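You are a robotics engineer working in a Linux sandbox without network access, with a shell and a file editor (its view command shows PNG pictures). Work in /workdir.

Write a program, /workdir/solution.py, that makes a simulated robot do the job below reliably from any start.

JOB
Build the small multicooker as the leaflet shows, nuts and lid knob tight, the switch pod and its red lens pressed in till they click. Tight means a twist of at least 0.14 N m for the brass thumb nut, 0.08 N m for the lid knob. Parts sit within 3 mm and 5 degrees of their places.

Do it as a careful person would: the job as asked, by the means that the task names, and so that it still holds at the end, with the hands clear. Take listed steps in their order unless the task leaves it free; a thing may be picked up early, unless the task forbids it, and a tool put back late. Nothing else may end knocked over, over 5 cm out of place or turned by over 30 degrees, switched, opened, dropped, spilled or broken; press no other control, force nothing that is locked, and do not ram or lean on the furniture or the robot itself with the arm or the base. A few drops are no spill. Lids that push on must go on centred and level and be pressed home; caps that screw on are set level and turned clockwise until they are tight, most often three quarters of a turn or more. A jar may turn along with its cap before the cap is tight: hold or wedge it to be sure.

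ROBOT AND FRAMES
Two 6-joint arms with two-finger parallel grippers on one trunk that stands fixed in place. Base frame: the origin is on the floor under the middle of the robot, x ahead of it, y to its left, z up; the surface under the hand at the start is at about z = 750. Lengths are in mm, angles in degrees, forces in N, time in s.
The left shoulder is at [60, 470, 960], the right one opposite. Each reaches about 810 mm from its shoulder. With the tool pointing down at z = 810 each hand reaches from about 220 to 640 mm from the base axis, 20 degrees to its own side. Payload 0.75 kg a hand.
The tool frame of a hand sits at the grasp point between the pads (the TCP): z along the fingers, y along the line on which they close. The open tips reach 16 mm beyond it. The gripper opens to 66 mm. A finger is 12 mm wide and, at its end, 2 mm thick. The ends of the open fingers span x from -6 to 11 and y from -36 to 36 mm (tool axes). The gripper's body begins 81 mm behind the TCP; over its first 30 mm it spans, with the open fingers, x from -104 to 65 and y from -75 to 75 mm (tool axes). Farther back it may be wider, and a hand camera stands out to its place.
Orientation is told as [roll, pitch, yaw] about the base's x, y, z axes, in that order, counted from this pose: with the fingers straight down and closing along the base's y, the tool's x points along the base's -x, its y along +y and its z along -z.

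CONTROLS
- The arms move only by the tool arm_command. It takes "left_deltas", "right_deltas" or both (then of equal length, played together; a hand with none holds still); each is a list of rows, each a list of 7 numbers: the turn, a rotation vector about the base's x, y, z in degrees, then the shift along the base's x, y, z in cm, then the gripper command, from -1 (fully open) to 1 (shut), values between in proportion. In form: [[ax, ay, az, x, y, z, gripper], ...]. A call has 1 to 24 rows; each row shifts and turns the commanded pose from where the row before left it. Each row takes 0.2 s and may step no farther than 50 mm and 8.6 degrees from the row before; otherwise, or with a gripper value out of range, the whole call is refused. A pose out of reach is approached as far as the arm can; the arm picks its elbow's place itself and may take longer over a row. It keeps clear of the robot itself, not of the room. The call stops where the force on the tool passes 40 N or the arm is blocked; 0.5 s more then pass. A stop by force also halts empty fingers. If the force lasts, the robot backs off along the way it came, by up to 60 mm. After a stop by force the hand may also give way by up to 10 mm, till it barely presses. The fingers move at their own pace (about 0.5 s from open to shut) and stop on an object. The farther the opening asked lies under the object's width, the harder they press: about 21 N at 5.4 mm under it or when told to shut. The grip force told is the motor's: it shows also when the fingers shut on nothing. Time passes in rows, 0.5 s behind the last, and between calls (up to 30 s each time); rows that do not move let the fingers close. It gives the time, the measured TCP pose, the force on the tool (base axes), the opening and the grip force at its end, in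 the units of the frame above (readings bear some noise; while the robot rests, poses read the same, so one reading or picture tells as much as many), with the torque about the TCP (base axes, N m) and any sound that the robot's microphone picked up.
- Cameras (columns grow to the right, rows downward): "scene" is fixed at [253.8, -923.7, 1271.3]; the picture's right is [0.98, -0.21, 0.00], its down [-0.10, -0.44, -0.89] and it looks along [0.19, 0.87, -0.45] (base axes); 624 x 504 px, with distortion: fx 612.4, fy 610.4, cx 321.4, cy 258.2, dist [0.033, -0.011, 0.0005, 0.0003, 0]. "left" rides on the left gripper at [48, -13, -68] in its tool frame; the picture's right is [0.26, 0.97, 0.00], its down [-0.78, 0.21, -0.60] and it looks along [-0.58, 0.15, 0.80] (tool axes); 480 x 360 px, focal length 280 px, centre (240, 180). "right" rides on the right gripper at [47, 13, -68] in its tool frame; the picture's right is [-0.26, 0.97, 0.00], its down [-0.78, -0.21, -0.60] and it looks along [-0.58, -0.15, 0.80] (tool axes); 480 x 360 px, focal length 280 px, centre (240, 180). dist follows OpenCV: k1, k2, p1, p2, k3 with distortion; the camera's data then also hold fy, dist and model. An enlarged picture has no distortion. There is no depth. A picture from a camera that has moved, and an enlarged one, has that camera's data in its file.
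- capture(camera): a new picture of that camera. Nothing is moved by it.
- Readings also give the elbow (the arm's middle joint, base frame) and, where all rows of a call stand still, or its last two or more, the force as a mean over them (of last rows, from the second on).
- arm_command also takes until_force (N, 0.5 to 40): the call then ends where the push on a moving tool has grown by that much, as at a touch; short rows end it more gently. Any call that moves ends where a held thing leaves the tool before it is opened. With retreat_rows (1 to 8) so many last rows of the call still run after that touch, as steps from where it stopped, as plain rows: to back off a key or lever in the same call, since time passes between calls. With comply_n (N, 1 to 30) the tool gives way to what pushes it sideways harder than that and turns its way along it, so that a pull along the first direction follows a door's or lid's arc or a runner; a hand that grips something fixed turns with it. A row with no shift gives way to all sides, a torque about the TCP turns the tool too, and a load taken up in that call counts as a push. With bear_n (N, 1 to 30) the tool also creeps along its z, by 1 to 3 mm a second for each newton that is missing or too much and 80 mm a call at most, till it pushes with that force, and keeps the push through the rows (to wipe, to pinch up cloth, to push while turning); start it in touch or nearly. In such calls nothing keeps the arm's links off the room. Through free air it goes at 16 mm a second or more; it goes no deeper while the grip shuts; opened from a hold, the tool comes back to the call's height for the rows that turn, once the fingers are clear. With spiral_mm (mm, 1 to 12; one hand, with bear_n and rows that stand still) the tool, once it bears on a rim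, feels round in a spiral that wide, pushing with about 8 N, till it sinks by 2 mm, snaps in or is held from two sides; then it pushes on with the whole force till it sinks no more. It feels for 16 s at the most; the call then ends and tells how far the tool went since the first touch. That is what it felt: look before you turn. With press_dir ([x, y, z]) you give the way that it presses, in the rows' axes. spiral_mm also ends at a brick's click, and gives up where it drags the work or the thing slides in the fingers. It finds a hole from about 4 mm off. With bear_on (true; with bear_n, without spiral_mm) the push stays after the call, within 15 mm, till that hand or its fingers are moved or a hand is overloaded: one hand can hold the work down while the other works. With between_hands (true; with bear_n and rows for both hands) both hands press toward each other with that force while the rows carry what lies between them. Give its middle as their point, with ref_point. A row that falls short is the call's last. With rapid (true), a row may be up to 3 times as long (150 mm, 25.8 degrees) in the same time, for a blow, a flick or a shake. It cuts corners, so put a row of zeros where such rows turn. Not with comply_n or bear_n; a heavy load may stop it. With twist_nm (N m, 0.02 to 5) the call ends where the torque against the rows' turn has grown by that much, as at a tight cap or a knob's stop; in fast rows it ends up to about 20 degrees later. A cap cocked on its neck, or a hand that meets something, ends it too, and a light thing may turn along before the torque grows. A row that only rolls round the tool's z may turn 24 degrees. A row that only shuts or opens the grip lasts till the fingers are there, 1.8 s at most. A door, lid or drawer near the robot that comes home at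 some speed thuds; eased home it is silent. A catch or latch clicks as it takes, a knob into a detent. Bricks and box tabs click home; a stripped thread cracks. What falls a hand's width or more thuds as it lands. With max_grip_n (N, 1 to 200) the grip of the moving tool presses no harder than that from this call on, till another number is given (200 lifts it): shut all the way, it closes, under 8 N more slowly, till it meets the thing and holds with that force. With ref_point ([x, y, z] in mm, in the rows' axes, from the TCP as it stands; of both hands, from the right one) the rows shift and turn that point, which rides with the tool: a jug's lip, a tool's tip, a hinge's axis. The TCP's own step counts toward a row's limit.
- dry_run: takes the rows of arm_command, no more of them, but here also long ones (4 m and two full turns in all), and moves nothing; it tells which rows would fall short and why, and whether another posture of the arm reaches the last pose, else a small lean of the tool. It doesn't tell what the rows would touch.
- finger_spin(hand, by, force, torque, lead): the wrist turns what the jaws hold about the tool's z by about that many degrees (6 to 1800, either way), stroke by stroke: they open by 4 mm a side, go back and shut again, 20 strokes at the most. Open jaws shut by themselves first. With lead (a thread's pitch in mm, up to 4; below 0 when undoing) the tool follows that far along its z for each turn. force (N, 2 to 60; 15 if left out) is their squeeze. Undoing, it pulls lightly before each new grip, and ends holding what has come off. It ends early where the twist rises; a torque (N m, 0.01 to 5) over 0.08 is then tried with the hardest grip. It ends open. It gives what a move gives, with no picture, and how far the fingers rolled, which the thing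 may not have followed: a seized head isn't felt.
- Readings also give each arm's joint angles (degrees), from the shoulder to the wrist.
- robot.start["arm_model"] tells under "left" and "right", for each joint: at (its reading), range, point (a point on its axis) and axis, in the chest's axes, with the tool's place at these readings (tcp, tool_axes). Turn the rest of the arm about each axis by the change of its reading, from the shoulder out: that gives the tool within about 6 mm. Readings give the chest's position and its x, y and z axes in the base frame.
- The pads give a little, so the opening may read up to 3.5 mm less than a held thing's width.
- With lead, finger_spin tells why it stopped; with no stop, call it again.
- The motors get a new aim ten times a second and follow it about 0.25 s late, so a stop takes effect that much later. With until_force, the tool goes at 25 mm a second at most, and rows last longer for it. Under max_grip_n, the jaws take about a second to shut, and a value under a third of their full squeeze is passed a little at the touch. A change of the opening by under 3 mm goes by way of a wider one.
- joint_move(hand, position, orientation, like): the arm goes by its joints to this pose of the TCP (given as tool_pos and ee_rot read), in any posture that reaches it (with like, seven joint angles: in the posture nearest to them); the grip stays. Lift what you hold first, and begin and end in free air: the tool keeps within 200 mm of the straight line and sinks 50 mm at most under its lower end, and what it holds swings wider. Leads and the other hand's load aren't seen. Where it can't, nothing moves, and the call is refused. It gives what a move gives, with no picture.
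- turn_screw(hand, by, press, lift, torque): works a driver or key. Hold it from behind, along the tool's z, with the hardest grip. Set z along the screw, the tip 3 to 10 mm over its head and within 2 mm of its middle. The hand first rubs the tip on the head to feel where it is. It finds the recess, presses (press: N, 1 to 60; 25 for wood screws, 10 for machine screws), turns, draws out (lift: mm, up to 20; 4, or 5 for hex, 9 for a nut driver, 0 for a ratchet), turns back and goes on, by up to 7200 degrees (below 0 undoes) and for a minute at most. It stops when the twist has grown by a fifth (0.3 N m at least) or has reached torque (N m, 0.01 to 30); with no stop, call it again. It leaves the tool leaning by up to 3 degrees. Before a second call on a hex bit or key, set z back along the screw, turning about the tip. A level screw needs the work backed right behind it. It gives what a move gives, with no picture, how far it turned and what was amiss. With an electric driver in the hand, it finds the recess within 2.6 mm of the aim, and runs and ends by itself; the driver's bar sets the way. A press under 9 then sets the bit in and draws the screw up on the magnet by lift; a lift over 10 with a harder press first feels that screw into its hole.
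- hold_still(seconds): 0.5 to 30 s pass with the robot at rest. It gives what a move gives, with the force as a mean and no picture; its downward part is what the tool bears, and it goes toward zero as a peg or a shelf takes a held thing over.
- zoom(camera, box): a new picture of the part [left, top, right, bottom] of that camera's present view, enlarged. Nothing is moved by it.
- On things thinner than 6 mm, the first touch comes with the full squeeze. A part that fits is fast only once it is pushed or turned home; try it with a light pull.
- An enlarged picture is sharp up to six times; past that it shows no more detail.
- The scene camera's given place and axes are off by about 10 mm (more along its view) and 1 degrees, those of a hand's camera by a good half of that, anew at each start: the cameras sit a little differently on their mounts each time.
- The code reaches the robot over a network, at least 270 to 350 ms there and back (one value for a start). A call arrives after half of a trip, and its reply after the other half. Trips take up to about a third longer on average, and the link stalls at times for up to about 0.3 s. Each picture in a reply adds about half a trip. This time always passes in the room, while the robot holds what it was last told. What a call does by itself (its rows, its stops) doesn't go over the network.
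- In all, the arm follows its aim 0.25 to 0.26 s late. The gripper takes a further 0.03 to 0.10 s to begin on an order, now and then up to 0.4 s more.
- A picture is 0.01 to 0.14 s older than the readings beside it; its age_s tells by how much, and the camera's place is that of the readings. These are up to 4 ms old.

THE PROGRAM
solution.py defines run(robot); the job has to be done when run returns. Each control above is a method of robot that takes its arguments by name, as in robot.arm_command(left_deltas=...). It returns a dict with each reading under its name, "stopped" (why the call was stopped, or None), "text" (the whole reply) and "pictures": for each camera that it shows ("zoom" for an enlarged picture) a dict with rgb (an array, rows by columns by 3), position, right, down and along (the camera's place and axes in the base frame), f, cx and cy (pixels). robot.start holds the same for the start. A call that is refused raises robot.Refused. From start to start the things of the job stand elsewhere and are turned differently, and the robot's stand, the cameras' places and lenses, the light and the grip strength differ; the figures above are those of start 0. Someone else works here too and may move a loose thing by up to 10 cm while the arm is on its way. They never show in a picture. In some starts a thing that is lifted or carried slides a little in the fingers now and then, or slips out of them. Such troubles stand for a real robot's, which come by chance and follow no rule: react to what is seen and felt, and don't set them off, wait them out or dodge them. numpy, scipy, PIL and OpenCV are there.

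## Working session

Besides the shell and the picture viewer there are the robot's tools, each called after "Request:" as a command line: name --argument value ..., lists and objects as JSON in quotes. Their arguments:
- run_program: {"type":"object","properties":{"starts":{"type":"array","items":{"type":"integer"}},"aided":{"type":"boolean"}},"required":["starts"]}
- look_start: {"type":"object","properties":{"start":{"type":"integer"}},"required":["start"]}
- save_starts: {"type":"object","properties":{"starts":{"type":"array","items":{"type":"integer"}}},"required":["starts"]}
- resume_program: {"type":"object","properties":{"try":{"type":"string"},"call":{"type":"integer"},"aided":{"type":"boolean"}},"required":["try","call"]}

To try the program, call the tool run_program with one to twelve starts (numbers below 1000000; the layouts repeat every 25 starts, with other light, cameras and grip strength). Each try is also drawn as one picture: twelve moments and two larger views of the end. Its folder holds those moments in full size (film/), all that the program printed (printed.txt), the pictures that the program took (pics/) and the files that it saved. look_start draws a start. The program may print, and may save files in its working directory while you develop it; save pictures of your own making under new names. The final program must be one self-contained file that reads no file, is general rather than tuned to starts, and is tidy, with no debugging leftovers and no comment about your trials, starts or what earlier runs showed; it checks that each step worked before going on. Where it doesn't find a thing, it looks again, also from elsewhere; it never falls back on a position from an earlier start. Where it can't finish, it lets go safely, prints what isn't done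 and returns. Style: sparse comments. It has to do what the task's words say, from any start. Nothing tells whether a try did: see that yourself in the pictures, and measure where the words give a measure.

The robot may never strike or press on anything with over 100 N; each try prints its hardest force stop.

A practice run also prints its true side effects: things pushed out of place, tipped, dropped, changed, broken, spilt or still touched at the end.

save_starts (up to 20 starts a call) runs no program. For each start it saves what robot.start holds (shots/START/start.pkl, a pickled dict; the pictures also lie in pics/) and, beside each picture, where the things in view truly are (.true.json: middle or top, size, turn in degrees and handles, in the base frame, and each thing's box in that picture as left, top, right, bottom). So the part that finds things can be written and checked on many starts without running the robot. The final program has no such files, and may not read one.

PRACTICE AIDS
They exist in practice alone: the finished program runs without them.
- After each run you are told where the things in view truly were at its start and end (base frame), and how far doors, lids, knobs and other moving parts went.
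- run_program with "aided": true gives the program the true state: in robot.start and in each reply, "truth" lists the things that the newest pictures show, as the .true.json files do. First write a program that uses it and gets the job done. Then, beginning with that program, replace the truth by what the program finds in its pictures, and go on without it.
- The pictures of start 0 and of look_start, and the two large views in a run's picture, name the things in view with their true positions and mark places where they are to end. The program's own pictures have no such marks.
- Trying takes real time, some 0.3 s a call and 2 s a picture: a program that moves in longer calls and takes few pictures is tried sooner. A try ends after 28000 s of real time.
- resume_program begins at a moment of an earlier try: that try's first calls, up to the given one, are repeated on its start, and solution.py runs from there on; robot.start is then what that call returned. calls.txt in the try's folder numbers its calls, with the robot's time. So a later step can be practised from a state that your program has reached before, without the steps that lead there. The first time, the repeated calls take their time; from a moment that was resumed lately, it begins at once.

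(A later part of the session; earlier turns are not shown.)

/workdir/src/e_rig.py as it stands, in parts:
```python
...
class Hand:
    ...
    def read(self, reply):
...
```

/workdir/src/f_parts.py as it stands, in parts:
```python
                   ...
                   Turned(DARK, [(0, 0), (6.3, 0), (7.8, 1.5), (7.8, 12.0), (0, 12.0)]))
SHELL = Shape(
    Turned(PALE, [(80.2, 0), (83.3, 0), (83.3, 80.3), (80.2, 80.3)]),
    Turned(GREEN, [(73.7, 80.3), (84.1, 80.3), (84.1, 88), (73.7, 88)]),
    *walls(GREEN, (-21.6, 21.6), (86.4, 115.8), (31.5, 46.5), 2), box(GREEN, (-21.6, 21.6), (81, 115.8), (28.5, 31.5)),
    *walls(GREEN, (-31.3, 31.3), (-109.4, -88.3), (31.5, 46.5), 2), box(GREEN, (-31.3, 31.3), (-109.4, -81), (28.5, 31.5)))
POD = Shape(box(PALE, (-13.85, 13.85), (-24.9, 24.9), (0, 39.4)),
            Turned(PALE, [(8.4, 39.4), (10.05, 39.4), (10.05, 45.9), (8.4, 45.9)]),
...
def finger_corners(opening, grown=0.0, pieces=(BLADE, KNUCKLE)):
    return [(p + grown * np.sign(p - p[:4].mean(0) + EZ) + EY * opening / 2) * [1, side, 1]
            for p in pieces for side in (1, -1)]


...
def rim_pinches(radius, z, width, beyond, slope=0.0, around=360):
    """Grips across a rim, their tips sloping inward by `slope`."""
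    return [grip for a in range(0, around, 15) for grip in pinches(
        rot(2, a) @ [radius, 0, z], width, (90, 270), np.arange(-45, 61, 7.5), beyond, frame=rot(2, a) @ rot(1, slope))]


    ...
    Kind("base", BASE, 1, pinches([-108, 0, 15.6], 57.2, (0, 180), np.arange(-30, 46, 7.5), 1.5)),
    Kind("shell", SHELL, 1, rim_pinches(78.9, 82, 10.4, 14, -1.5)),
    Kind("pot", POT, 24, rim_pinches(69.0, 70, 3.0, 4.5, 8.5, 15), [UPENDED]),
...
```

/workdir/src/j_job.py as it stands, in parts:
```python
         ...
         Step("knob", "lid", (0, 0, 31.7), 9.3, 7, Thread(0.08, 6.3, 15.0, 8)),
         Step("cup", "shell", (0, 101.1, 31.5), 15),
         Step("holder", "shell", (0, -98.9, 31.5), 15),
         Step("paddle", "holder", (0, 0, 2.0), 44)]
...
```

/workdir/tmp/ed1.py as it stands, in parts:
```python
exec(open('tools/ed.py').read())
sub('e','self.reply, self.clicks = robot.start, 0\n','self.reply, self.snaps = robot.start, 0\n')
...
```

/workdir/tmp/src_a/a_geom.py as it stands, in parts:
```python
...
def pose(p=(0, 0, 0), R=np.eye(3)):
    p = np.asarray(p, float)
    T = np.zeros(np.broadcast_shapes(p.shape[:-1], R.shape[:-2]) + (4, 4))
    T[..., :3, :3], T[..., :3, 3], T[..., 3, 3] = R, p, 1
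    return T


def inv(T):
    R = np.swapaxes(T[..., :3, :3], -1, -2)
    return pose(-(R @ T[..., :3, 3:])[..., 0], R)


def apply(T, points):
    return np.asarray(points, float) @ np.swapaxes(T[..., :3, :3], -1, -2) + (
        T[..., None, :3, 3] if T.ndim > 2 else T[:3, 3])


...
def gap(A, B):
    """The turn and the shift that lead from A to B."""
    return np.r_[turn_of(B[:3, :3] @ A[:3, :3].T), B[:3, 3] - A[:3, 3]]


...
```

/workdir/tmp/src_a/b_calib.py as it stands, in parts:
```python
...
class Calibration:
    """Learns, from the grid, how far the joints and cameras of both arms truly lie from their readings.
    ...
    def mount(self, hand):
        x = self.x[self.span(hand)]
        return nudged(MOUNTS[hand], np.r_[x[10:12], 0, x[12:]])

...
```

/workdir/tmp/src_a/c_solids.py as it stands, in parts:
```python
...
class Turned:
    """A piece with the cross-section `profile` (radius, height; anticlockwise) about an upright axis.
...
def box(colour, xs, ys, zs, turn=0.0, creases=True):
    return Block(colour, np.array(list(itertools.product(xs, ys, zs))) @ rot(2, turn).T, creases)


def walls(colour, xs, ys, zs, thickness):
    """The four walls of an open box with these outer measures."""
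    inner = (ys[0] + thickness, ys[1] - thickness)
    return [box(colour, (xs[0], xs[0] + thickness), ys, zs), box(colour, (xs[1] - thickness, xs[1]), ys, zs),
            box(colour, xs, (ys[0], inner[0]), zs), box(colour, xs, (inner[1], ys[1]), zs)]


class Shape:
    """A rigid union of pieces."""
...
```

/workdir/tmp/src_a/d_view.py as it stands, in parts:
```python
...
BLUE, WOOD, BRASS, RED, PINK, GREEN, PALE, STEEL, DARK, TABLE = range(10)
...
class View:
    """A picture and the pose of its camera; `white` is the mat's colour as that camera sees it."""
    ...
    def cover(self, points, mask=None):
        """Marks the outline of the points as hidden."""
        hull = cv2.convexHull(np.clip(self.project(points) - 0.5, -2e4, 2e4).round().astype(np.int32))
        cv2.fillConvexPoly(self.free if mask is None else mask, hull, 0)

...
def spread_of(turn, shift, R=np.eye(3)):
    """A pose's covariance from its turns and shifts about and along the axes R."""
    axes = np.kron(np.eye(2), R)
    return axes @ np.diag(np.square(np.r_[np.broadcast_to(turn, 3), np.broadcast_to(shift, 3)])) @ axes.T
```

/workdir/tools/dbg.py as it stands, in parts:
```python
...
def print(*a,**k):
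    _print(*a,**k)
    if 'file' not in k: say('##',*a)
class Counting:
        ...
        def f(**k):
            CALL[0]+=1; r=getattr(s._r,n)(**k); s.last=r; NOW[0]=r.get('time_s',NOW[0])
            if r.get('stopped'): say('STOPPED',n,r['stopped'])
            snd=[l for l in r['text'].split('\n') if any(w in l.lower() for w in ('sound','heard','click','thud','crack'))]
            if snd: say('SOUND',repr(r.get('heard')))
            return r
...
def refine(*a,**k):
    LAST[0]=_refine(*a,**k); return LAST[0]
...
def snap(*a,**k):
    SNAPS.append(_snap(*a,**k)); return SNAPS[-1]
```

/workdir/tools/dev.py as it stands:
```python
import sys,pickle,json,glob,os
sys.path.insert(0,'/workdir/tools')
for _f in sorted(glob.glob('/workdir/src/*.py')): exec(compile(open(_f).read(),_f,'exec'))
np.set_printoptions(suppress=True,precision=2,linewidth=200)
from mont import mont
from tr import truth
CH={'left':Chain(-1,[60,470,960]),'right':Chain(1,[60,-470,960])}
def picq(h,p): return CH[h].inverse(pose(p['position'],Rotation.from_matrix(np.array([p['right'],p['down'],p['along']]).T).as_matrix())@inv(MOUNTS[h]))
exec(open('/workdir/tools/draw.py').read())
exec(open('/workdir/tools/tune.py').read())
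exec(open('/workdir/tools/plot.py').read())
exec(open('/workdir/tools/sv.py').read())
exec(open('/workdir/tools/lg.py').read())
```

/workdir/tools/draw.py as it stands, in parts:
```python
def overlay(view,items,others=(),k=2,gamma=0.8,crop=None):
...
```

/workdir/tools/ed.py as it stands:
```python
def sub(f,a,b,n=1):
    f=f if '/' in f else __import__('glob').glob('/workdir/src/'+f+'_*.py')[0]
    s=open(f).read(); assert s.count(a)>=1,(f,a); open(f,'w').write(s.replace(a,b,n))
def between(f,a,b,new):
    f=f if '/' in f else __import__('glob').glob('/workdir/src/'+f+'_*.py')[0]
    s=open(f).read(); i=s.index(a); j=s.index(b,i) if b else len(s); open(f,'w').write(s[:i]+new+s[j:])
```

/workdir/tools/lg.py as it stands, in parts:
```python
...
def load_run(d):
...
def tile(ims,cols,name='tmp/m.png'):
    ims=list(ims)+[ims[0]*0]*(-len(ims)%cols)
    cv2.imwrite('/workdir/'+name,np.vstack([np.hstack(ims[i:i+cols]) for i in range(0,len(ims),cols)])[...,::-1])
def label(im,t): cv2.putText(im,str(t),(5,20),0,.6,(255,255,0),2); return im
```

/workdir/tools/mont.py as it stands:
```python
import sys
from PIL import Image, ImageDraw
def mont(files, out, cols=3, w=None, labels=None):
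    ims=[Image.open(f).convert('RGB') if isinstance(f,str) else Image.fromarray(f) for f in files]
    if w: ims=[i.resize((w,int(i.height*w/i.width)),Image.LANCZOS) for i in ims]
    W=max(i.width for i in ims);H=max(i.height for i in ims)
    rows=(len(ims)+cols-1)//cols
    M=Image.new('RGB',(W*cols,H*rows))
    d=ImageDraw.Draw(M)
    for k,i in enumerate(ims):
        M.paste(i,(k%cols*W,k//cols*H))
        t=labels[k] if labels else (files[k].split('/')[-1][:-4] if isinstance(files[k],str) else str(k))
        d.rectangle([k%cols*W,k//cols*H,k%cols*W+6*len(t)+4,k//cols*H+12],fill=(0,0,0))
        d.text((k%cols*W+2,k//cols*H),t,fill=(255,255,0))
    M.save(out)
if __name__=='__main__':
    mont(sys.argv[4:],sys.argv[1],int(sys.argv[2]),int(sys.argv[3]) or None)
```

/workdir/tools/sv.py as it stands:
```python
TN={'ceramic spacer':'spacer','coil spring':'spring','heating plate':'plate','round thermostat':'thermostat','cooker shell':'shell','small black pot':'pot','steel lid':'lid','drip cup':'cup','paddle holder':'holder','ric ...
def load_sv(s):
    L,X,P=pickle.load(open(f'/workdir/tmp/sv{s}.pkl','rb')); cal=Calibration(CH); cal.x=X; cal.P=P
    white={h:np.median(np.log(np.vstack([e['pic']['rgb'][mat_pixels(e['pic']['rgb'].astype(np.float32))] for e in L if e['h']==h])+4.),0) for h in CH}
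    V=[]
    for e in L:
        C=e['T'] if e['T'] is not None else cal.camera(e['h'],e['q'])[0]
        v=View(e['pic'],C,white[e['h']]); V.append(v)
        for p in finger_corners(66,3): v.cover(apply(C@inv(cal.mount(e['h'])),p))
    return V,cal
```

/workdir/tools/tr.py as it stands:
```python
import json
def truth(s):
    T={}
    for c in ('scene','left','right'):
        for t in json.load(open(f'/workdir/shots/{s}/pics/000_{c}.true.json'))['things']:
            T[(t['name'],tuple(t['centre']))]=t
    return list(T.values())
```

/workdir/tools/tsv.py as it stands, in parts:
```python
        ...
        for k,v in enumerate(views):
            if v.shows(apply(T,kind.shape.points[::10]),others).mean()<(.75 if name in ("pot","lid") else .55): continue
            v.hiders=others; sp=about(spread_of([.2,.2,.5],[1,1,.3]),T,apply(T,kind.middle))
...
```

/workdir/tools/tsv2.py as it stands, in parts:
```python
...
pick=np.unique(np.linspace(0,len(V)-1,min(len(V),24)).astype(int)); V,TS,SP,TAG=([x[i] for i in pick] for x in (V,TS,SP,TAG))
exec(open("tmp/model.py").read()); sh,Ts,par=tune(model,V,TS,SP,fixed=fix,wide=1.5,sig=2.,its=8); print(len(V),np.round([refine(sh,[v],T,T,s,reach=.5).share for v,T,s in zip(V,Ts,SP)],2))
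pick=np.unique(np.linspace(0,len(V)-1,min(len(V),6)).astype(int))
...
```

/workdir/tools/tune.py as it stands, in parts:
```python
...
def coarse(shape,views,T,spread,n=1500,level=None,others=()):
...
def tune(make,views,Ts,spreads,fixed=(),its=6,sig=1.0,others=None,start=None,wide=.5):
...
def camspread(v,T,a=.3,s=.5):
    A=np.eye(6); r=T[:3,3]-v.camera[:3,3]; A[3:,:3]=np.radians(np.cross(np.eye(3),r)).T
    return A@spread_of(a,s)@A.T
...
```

View /workdir/tmp/m.png

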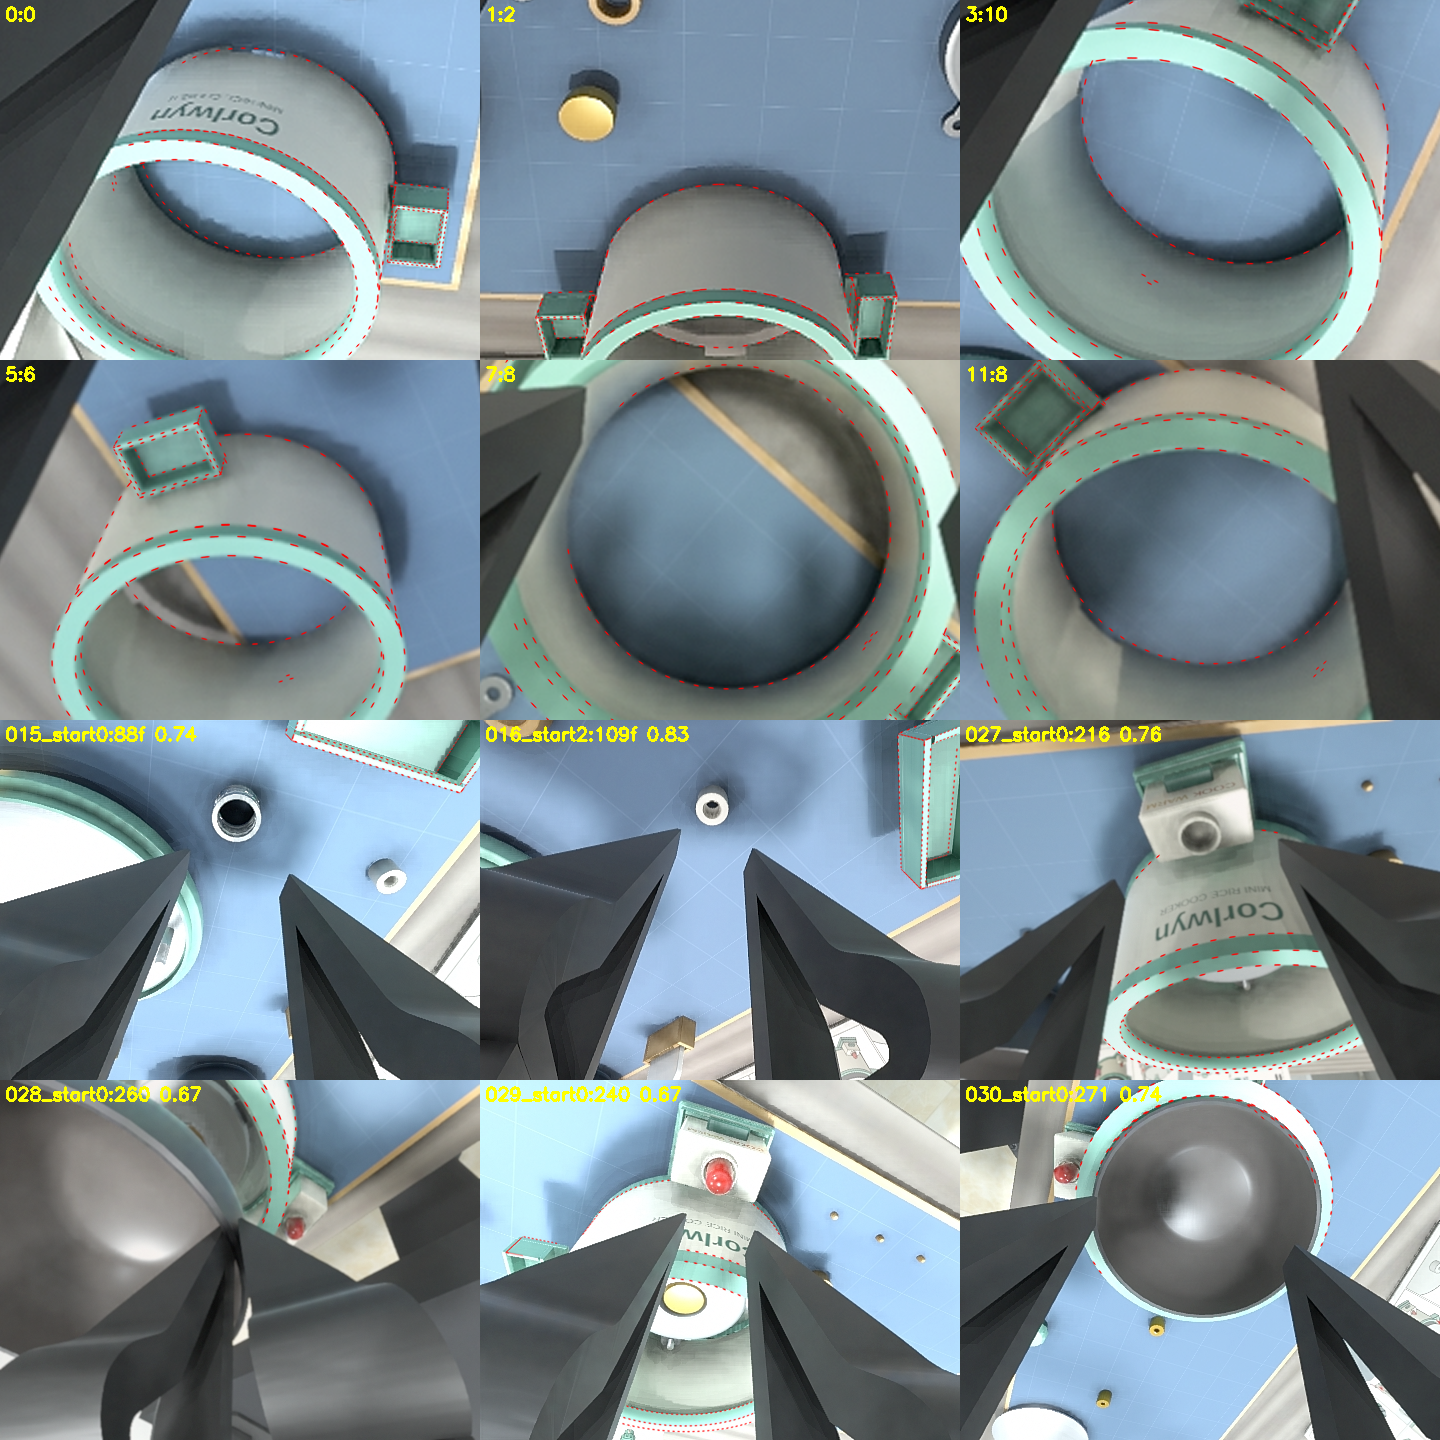

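```bash
cd /workdir && cat > tmp/h.py <<'E'
exec(open('/workdir/tools/dev.py').read())
LOG,X=pickle.load(open('/workdir/runs/010_start0/log.pkl','rb'))
ims=[]
for i,e in enumerate(LOG):
    if e['tag'] in('handle','shell') or (i and LOG[i-1]['tag']=='handle' and e['pic']['f']>300):
        print(i,e['tag'],e.get('ok'),e['pic']['f'],e['T'][:3,3].round())
        if e['pic']['f']>300: ims.append(label(e['pic']['rgb'].copy(),i))
L,S=load_run('015_start0'); print([ (k,L[k]['f']) for k in L if 80<k<92])
tile(ims[:9],3)
E
python tmp/h.py
```

```text
46 shell True 279.8 [614. 529. 994.]
48 shell False 279.8 [295. 377. 962.]
50 shell False 279.8 [443.  99. 952.]
52 shell True 279.8 [ 589.  316. 1090.]
54 handle True 279.8 [621. 527. 929.]
55 handle_z True 839.4 [621. 527. 929.]
56 handle False 279.8 [402. 515. 912.]
57 handle_z False 839.4 [401. 515. 911.]
58 handle False 279.8 [428. 310. 905.]
59 handle_z False 839.4 [428. 310. 904.]
60 handle True 279.8 [ 591.  352. 1003.]
61 handle_z True 839.4 [ 592.  352. 1004.]
62 handle False 279.8 [394. 312. 915.]
63 handle_z False 839.4 [394. 312. 914.]
64 handle False 279.8 [424. 112. 898.]
65 handle_z False 839.4 [424. 112. 897.]
[(88, 279.8), (89, 967.6)]
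```

View /workdir/tmp/m.png

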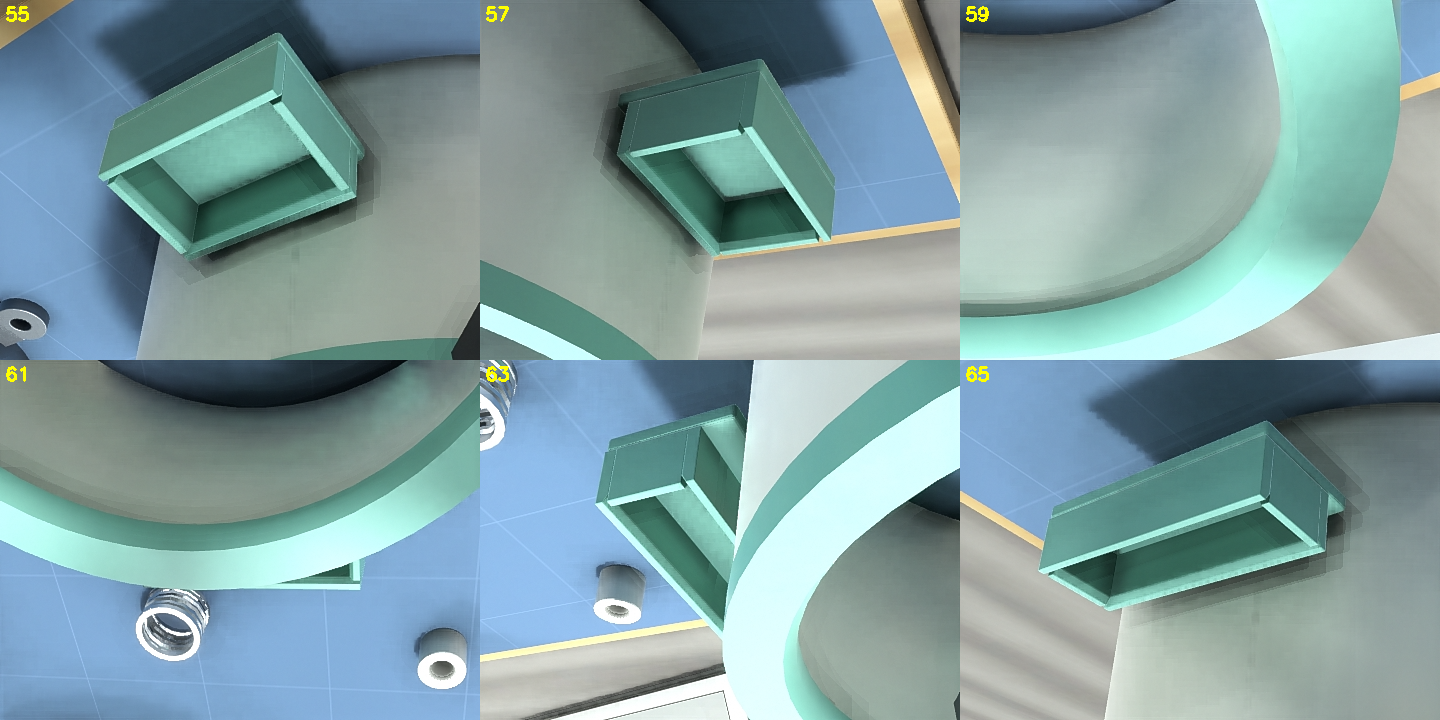

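```bash
cd /workdir && cat > tmp/model.py <<'E'
def model(ri=81.4,ro=85.,zr=80.,rr=74.8,rg=85.2,cx=22.,c0=86.6,c1=117.5,hx=31.5,h0=90.,h1=113.5,zt=46.5,zf=31.,zb=28.,t=2.4):
    return Shape(Turned(PALE,[(ri,0),(ro,0),(ro,zr),(ri,zr)]),Turned(GREEN,[(rr,zr),(rg,zr),(rg,88),(rr,88)]),
      *walls(GREEN,(-cx,cx),(c0,c1),(zf,zt),t),box(GREEN,(-cx,cx),(83,c1),(zb,zf)),
      *walls(GREEN,(-hx,hx),(-h1,-h0),(zf,zt),t),box(GREEN,(-hx,hx),(-h1,-83),(zb,zf)))
E
cat > tmp/h.py <<'E'
src=open('/workdir/tools/tsv2.py').read(); import sys; sys.argv=['','shell']
exec(src[:src.index('exec(open("tmp/model.py")')]); exec(open('tmp/model.py').read())
LOG,X=pickle.load(open('/workdir/runs/010_start0/log.pkl','rb')); cal=Calibration(CH); cal.x=X
sh=model(); T0=pose((539,328,762)); n0=len(V)
def mk(i):
    e=LOG[i]; v=View(e['pic'],e['T'])
    for c in finger_corners(66,3): v.cover(apply(e['T']@inv(cal.mount(e['h'])),c))
    return v
vs=[mk(i) for i in (46,52,54,60)]; sp=spread_of([.05,.05,1],[4,4,.1]); T0=snap(sh,vs,coarse(sh,vs,T0,sp),sp,[],3.).T; print(T0)
for i in (55,57,63,65,61):
    a,b=mk(i-1),mk(i); s=camspread(a,T0,.4,1.5); f=snap(sh,[a],coarse(sh,[a],T0,s*3,500),s,[],3.); print(i,f.share,gap(T0,f.T))
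    V+=[b,a]; TS+=[f.T]*2; SP+=[f.spread*4]*2; TAG+=[str(i),str(i-1)]
sh,Ts,par=tune(model,V,TS,SP,wide=1.2,sig=2.,its=9); print(np.round([refine(sh,[v],T,T,s,reach=.5).share for v,T,s in zip(V,Ts,SP)],2))
tile([label(overlay(V[i],[(sh,Ts[i])],k=1),TAG[i]) for i in n0+np.array([0,2,4,6,8,7])],3)
E
python tmp/h.py
```

```text
[[  1.    -0.     0.   538.23]
 [  0.     1.     0.   329.9 ]
 [ -0.    -0.     1.   761.54]
 [  0.     0.     0.     1.  ]]
55 0.7444808387509065 [ 0.18  0.35 -0.18 -3.8   0.82 -0.04]
57 0.7277185589832794 [ 0.05  0.24 -0.54 -5.53 -0.1   0.91]
63 0.8080976798076973 [ 0.05 -0.64 -0.45  1.06 -0.62  0.34]
65 0.7278532312940206 [ 0.21 -0.21 -0.12  0.9  -0.2   0.11]
61 0.7704658449444035 [ 0.29 -0.12  0.   -0.05  0.16  0.97]
model ri=81.40, ro=84.97, zr=80.00, rr=74.63, rg=85.29, cx=21.80, c0=86.00, c1=117.59, hx=31.70, h0=90.15, h1=113.66, zt=46.05, zf=30.87, zb=28.76, t=1.99
[0.79 0.54 0.78 0.77 0.73 0.75 0.6  0.76 0.8  0.74 0.72 0.73 0.67 0.73 0.82 0.81 0.8  0.79 0.76 0.8  0.84 0.76 0.65 0.74]
```

View /workdir/tmp/m.png

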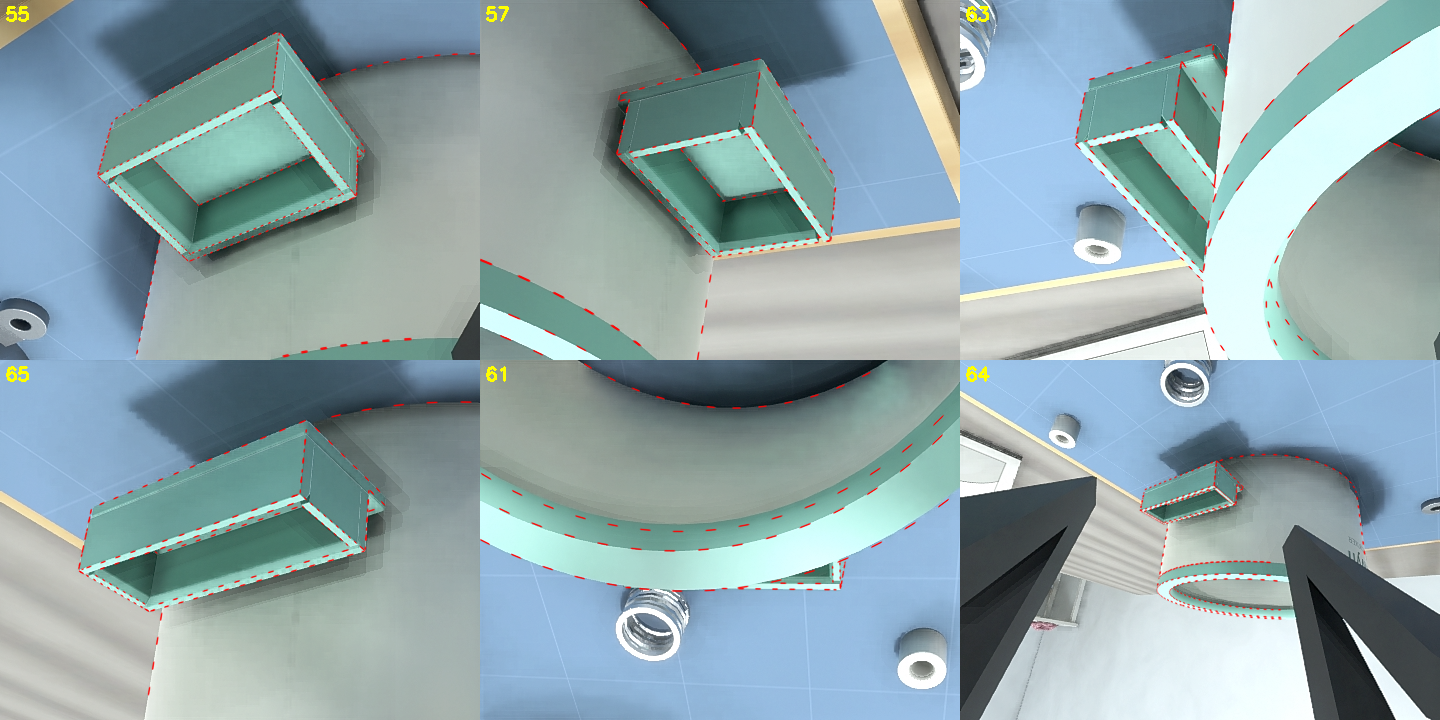

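```bash
cd /workdir && python - <<'E'
exec(open('tools/ed.py').read())
between('f','SHELL = Shape','POD = Shape','''SHELL = Shape(
    Turned(PALE, [(81.4, 0), (85.0, 0), (85.0, 80.0), (81.4, 80.0)]),
    Turned(GREEN, [(74.6, 77.8), (81.5, 77.8), (81.5, 80.0), (85.25, 80.0), (85.25, 88), (74.6, 88)]),
    *walls(GREEN, (-21.8, 21.8), (86.0, 117.6), (30.8, 46.0), 2), box(GREEN, (-21.8, 21.8), (83, 117.9), (28.0, 30.8)),
    *walls(GREEN, (-31.7, 31.7), (-113.6, -90.1), (30.8, 46.0), 2), box(GREEN, (-31.7, 31.7), (-113.9, -83), (28.0, 30.8)))
''')
sub('f','rim_pinches(78.9, 82, 10.4, 14, -1.5)','rim_pinches(79.9, 82, 10.6, 14, -1.5)')
sub('j','(0, 101.1, 31.5), 15)','(0, 101.8, 30.8), 15)'); sub('j','(0, -98.9, 31.5), 15)','(0, -101.85, 30.8), 15)')
E
sed -i 's/<(.75 if name in ("pot","lid") else .55)/<(.75 if name in ("pot","lid") else .45)/' tools/tsv.py
python tools/tsv.py base fix=1.8,1.9,45.8,47.0,3.9,20.0; cp tmp/m.png tmp/m1.png; python tools/tsv.py lid fix=66.0; python - <<'E'
import cv2,numpy as np,json
a=cv2.imread('/workdir/tmp/m1.png'); b=cv2.imread('/workdir/tmp/m.png'); cv2.imwrite('/workdir/tmp/m.png',np.vstack([a,b]))
for t in json.load(open('/workdir/shots/0/pics/000_scene.true.json'))['things']:
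    if 'base' in t['name'] or 'shell' in t['name'] or 'paddle' in t['name']: print(t)
E
python tools/tsv.py plate > tmp/o1.txt; head -5 tmp/o1.txt
```

```text
BASE_ p77_0=77.60, p86_0=85.82, p19_9=20.47, p78_8=77.84, p25_9=24.74, p15_5=14.52, p25_0=24.05, p13_6=14.01, p125_6=125.02, p90_4=90.04, p28_6=28.47, p11_1=10.59, p21_1=21.14, p128_2=127.83, p31_2=30.66, p4_7=10.37?, p86_5=86.03, p78_9=76.86, p14_8=12.53?, p18_9=13.12?, p22_9=22.90?, p12_0=12.15, p27_0=26.81
Shape(
    Turned(GREEN, [(77.60, 3.90), (85.82, 3.90, 1), (85.82, 20.47, 1), (77.84, 20.47), (77.84, 24.74), (77.60, 24.74)]),
    Turned(STEEL, [(0, 0), (60, 0), (60, 3.90), (77.60, 3.90), (77.60, 20.00), (14.52, 20.00), (14.52, 24.05), (14.01, 24.05), (14.01, 20.00), (0, 20.00)]),
    *[Turned(STEEL, [(0, 20.00), (3, 20.00), (3, 45.80), (1.80, 47.00), (0, 47.00)], at) for at in POSTS],
    *walls(GREEN, (-125.02, -90.04), (-28.47, 28.47), (10.59, 21.14), 1.90),
    box(GREEN, (-127.83, -80), (-30.66, 30.66), (10.37, 10.59)),
    Block(GREEN, mirrored([(x, y, z) for x in (-86.03, -76.86) for y, z in ((12.53, 13.12), (12.53, 22.90), (12.15, 26.81))])))
24 [0.66 0.7  0.72 0.74 0.67 0.72 0.71 0.7  0.73 0.74 0.63 0.7  0.7  0.71 0.7  0.71 0.73 0.71 0.73 0.73 0.71 0.64 0.7  0.66]
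LID_ p6_0=6.00?, p75_5=75.51, p6_1=5.34?, p7_5=6.65, p13_5=13.50?, p18_0=18.00?, p11_1=11.19, p19_7=19.05?, p31_7=30.62
Shape(Turned(STEEL, [(0, 0), (66.00, 0), (66.00, 6.00), (75.51, 5.34), (75.51, 6.65), (56, 13.50), (33, 18.00), (11.19, 19.05),
                           (11.19, 30.62), (3, 30.62), (3, 40), (2, 41), (0, 41)]))
9 [0.86 0.78 0.89 0.84 0.84 0.89 0.94 0.75 0.88]
{'name': 'cooker shell', 'centre': [535.0, 332.0, 806.0], 'size': [233.0, 169.0, 88.0], 'yaw': -90.0, 'tilt': 0, 'foot_top_z': [762.0, 850.0], 'box': [298, 147, 377, 212]}
{'name': 'paddle holder', 'centre': [613.0, -385.0, 785.0], 'size': [16.0, 56.0, 46.0], 'yaw': -19.0, 'tilt': 0, 'foot_top_z': [762.0, 808.0], 'box': [513, 356, 540, 411]}
{'name': 'rice paddle', 'centre': [593.0, 29.0, 829.0], 'size': [46.0, 8.0, 135.0], 'yaw': -90.0, 'tilt': 1, 'foot_top_z': [762.0, 897.0], 'box': [399, 184, 411, 246]}
PLATE_ p19_3=18.53, p50_0=49.81, p14_0=13.42, p0_8=-0.06?, p3_8=3.64, p9_2=9.18, p5_0=5.66, p7_7=7.79, p4_9=5.59
Shape(
    Turned(STEEL, [(18.53, 0), (49.81, 0, 2), (49.81, 13.42, 1), (18.53, 13.42, -0.06)]),
    *[Turned(STEEL, [(3.64, 0), (9.18, 0), (9.18, 5.66), (3.64, 5.66)], at) for at in POSTS],
    *[box(STEEL, (46, 61), (-7.79, 7.79), (0, 5.59), turn) for turn in (0, 120, 240)])
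```

```bash
cd /workdir && ls && wc -l src/*.py
```

```text
pics
runs
shots
solution.py
src
start0
tmp
tools
   146 src/a_geom.py
   201 src/b_calib.py
   196 src/c_solids.py
   174 src/d_view.py
   187 src/e_rig.py
   199 src/f_parts.py
   256 src/g_world.py
   276 src/h_plan.py
   233 src/i_skills.py
   401 src/j_job.py
  2269 total
```

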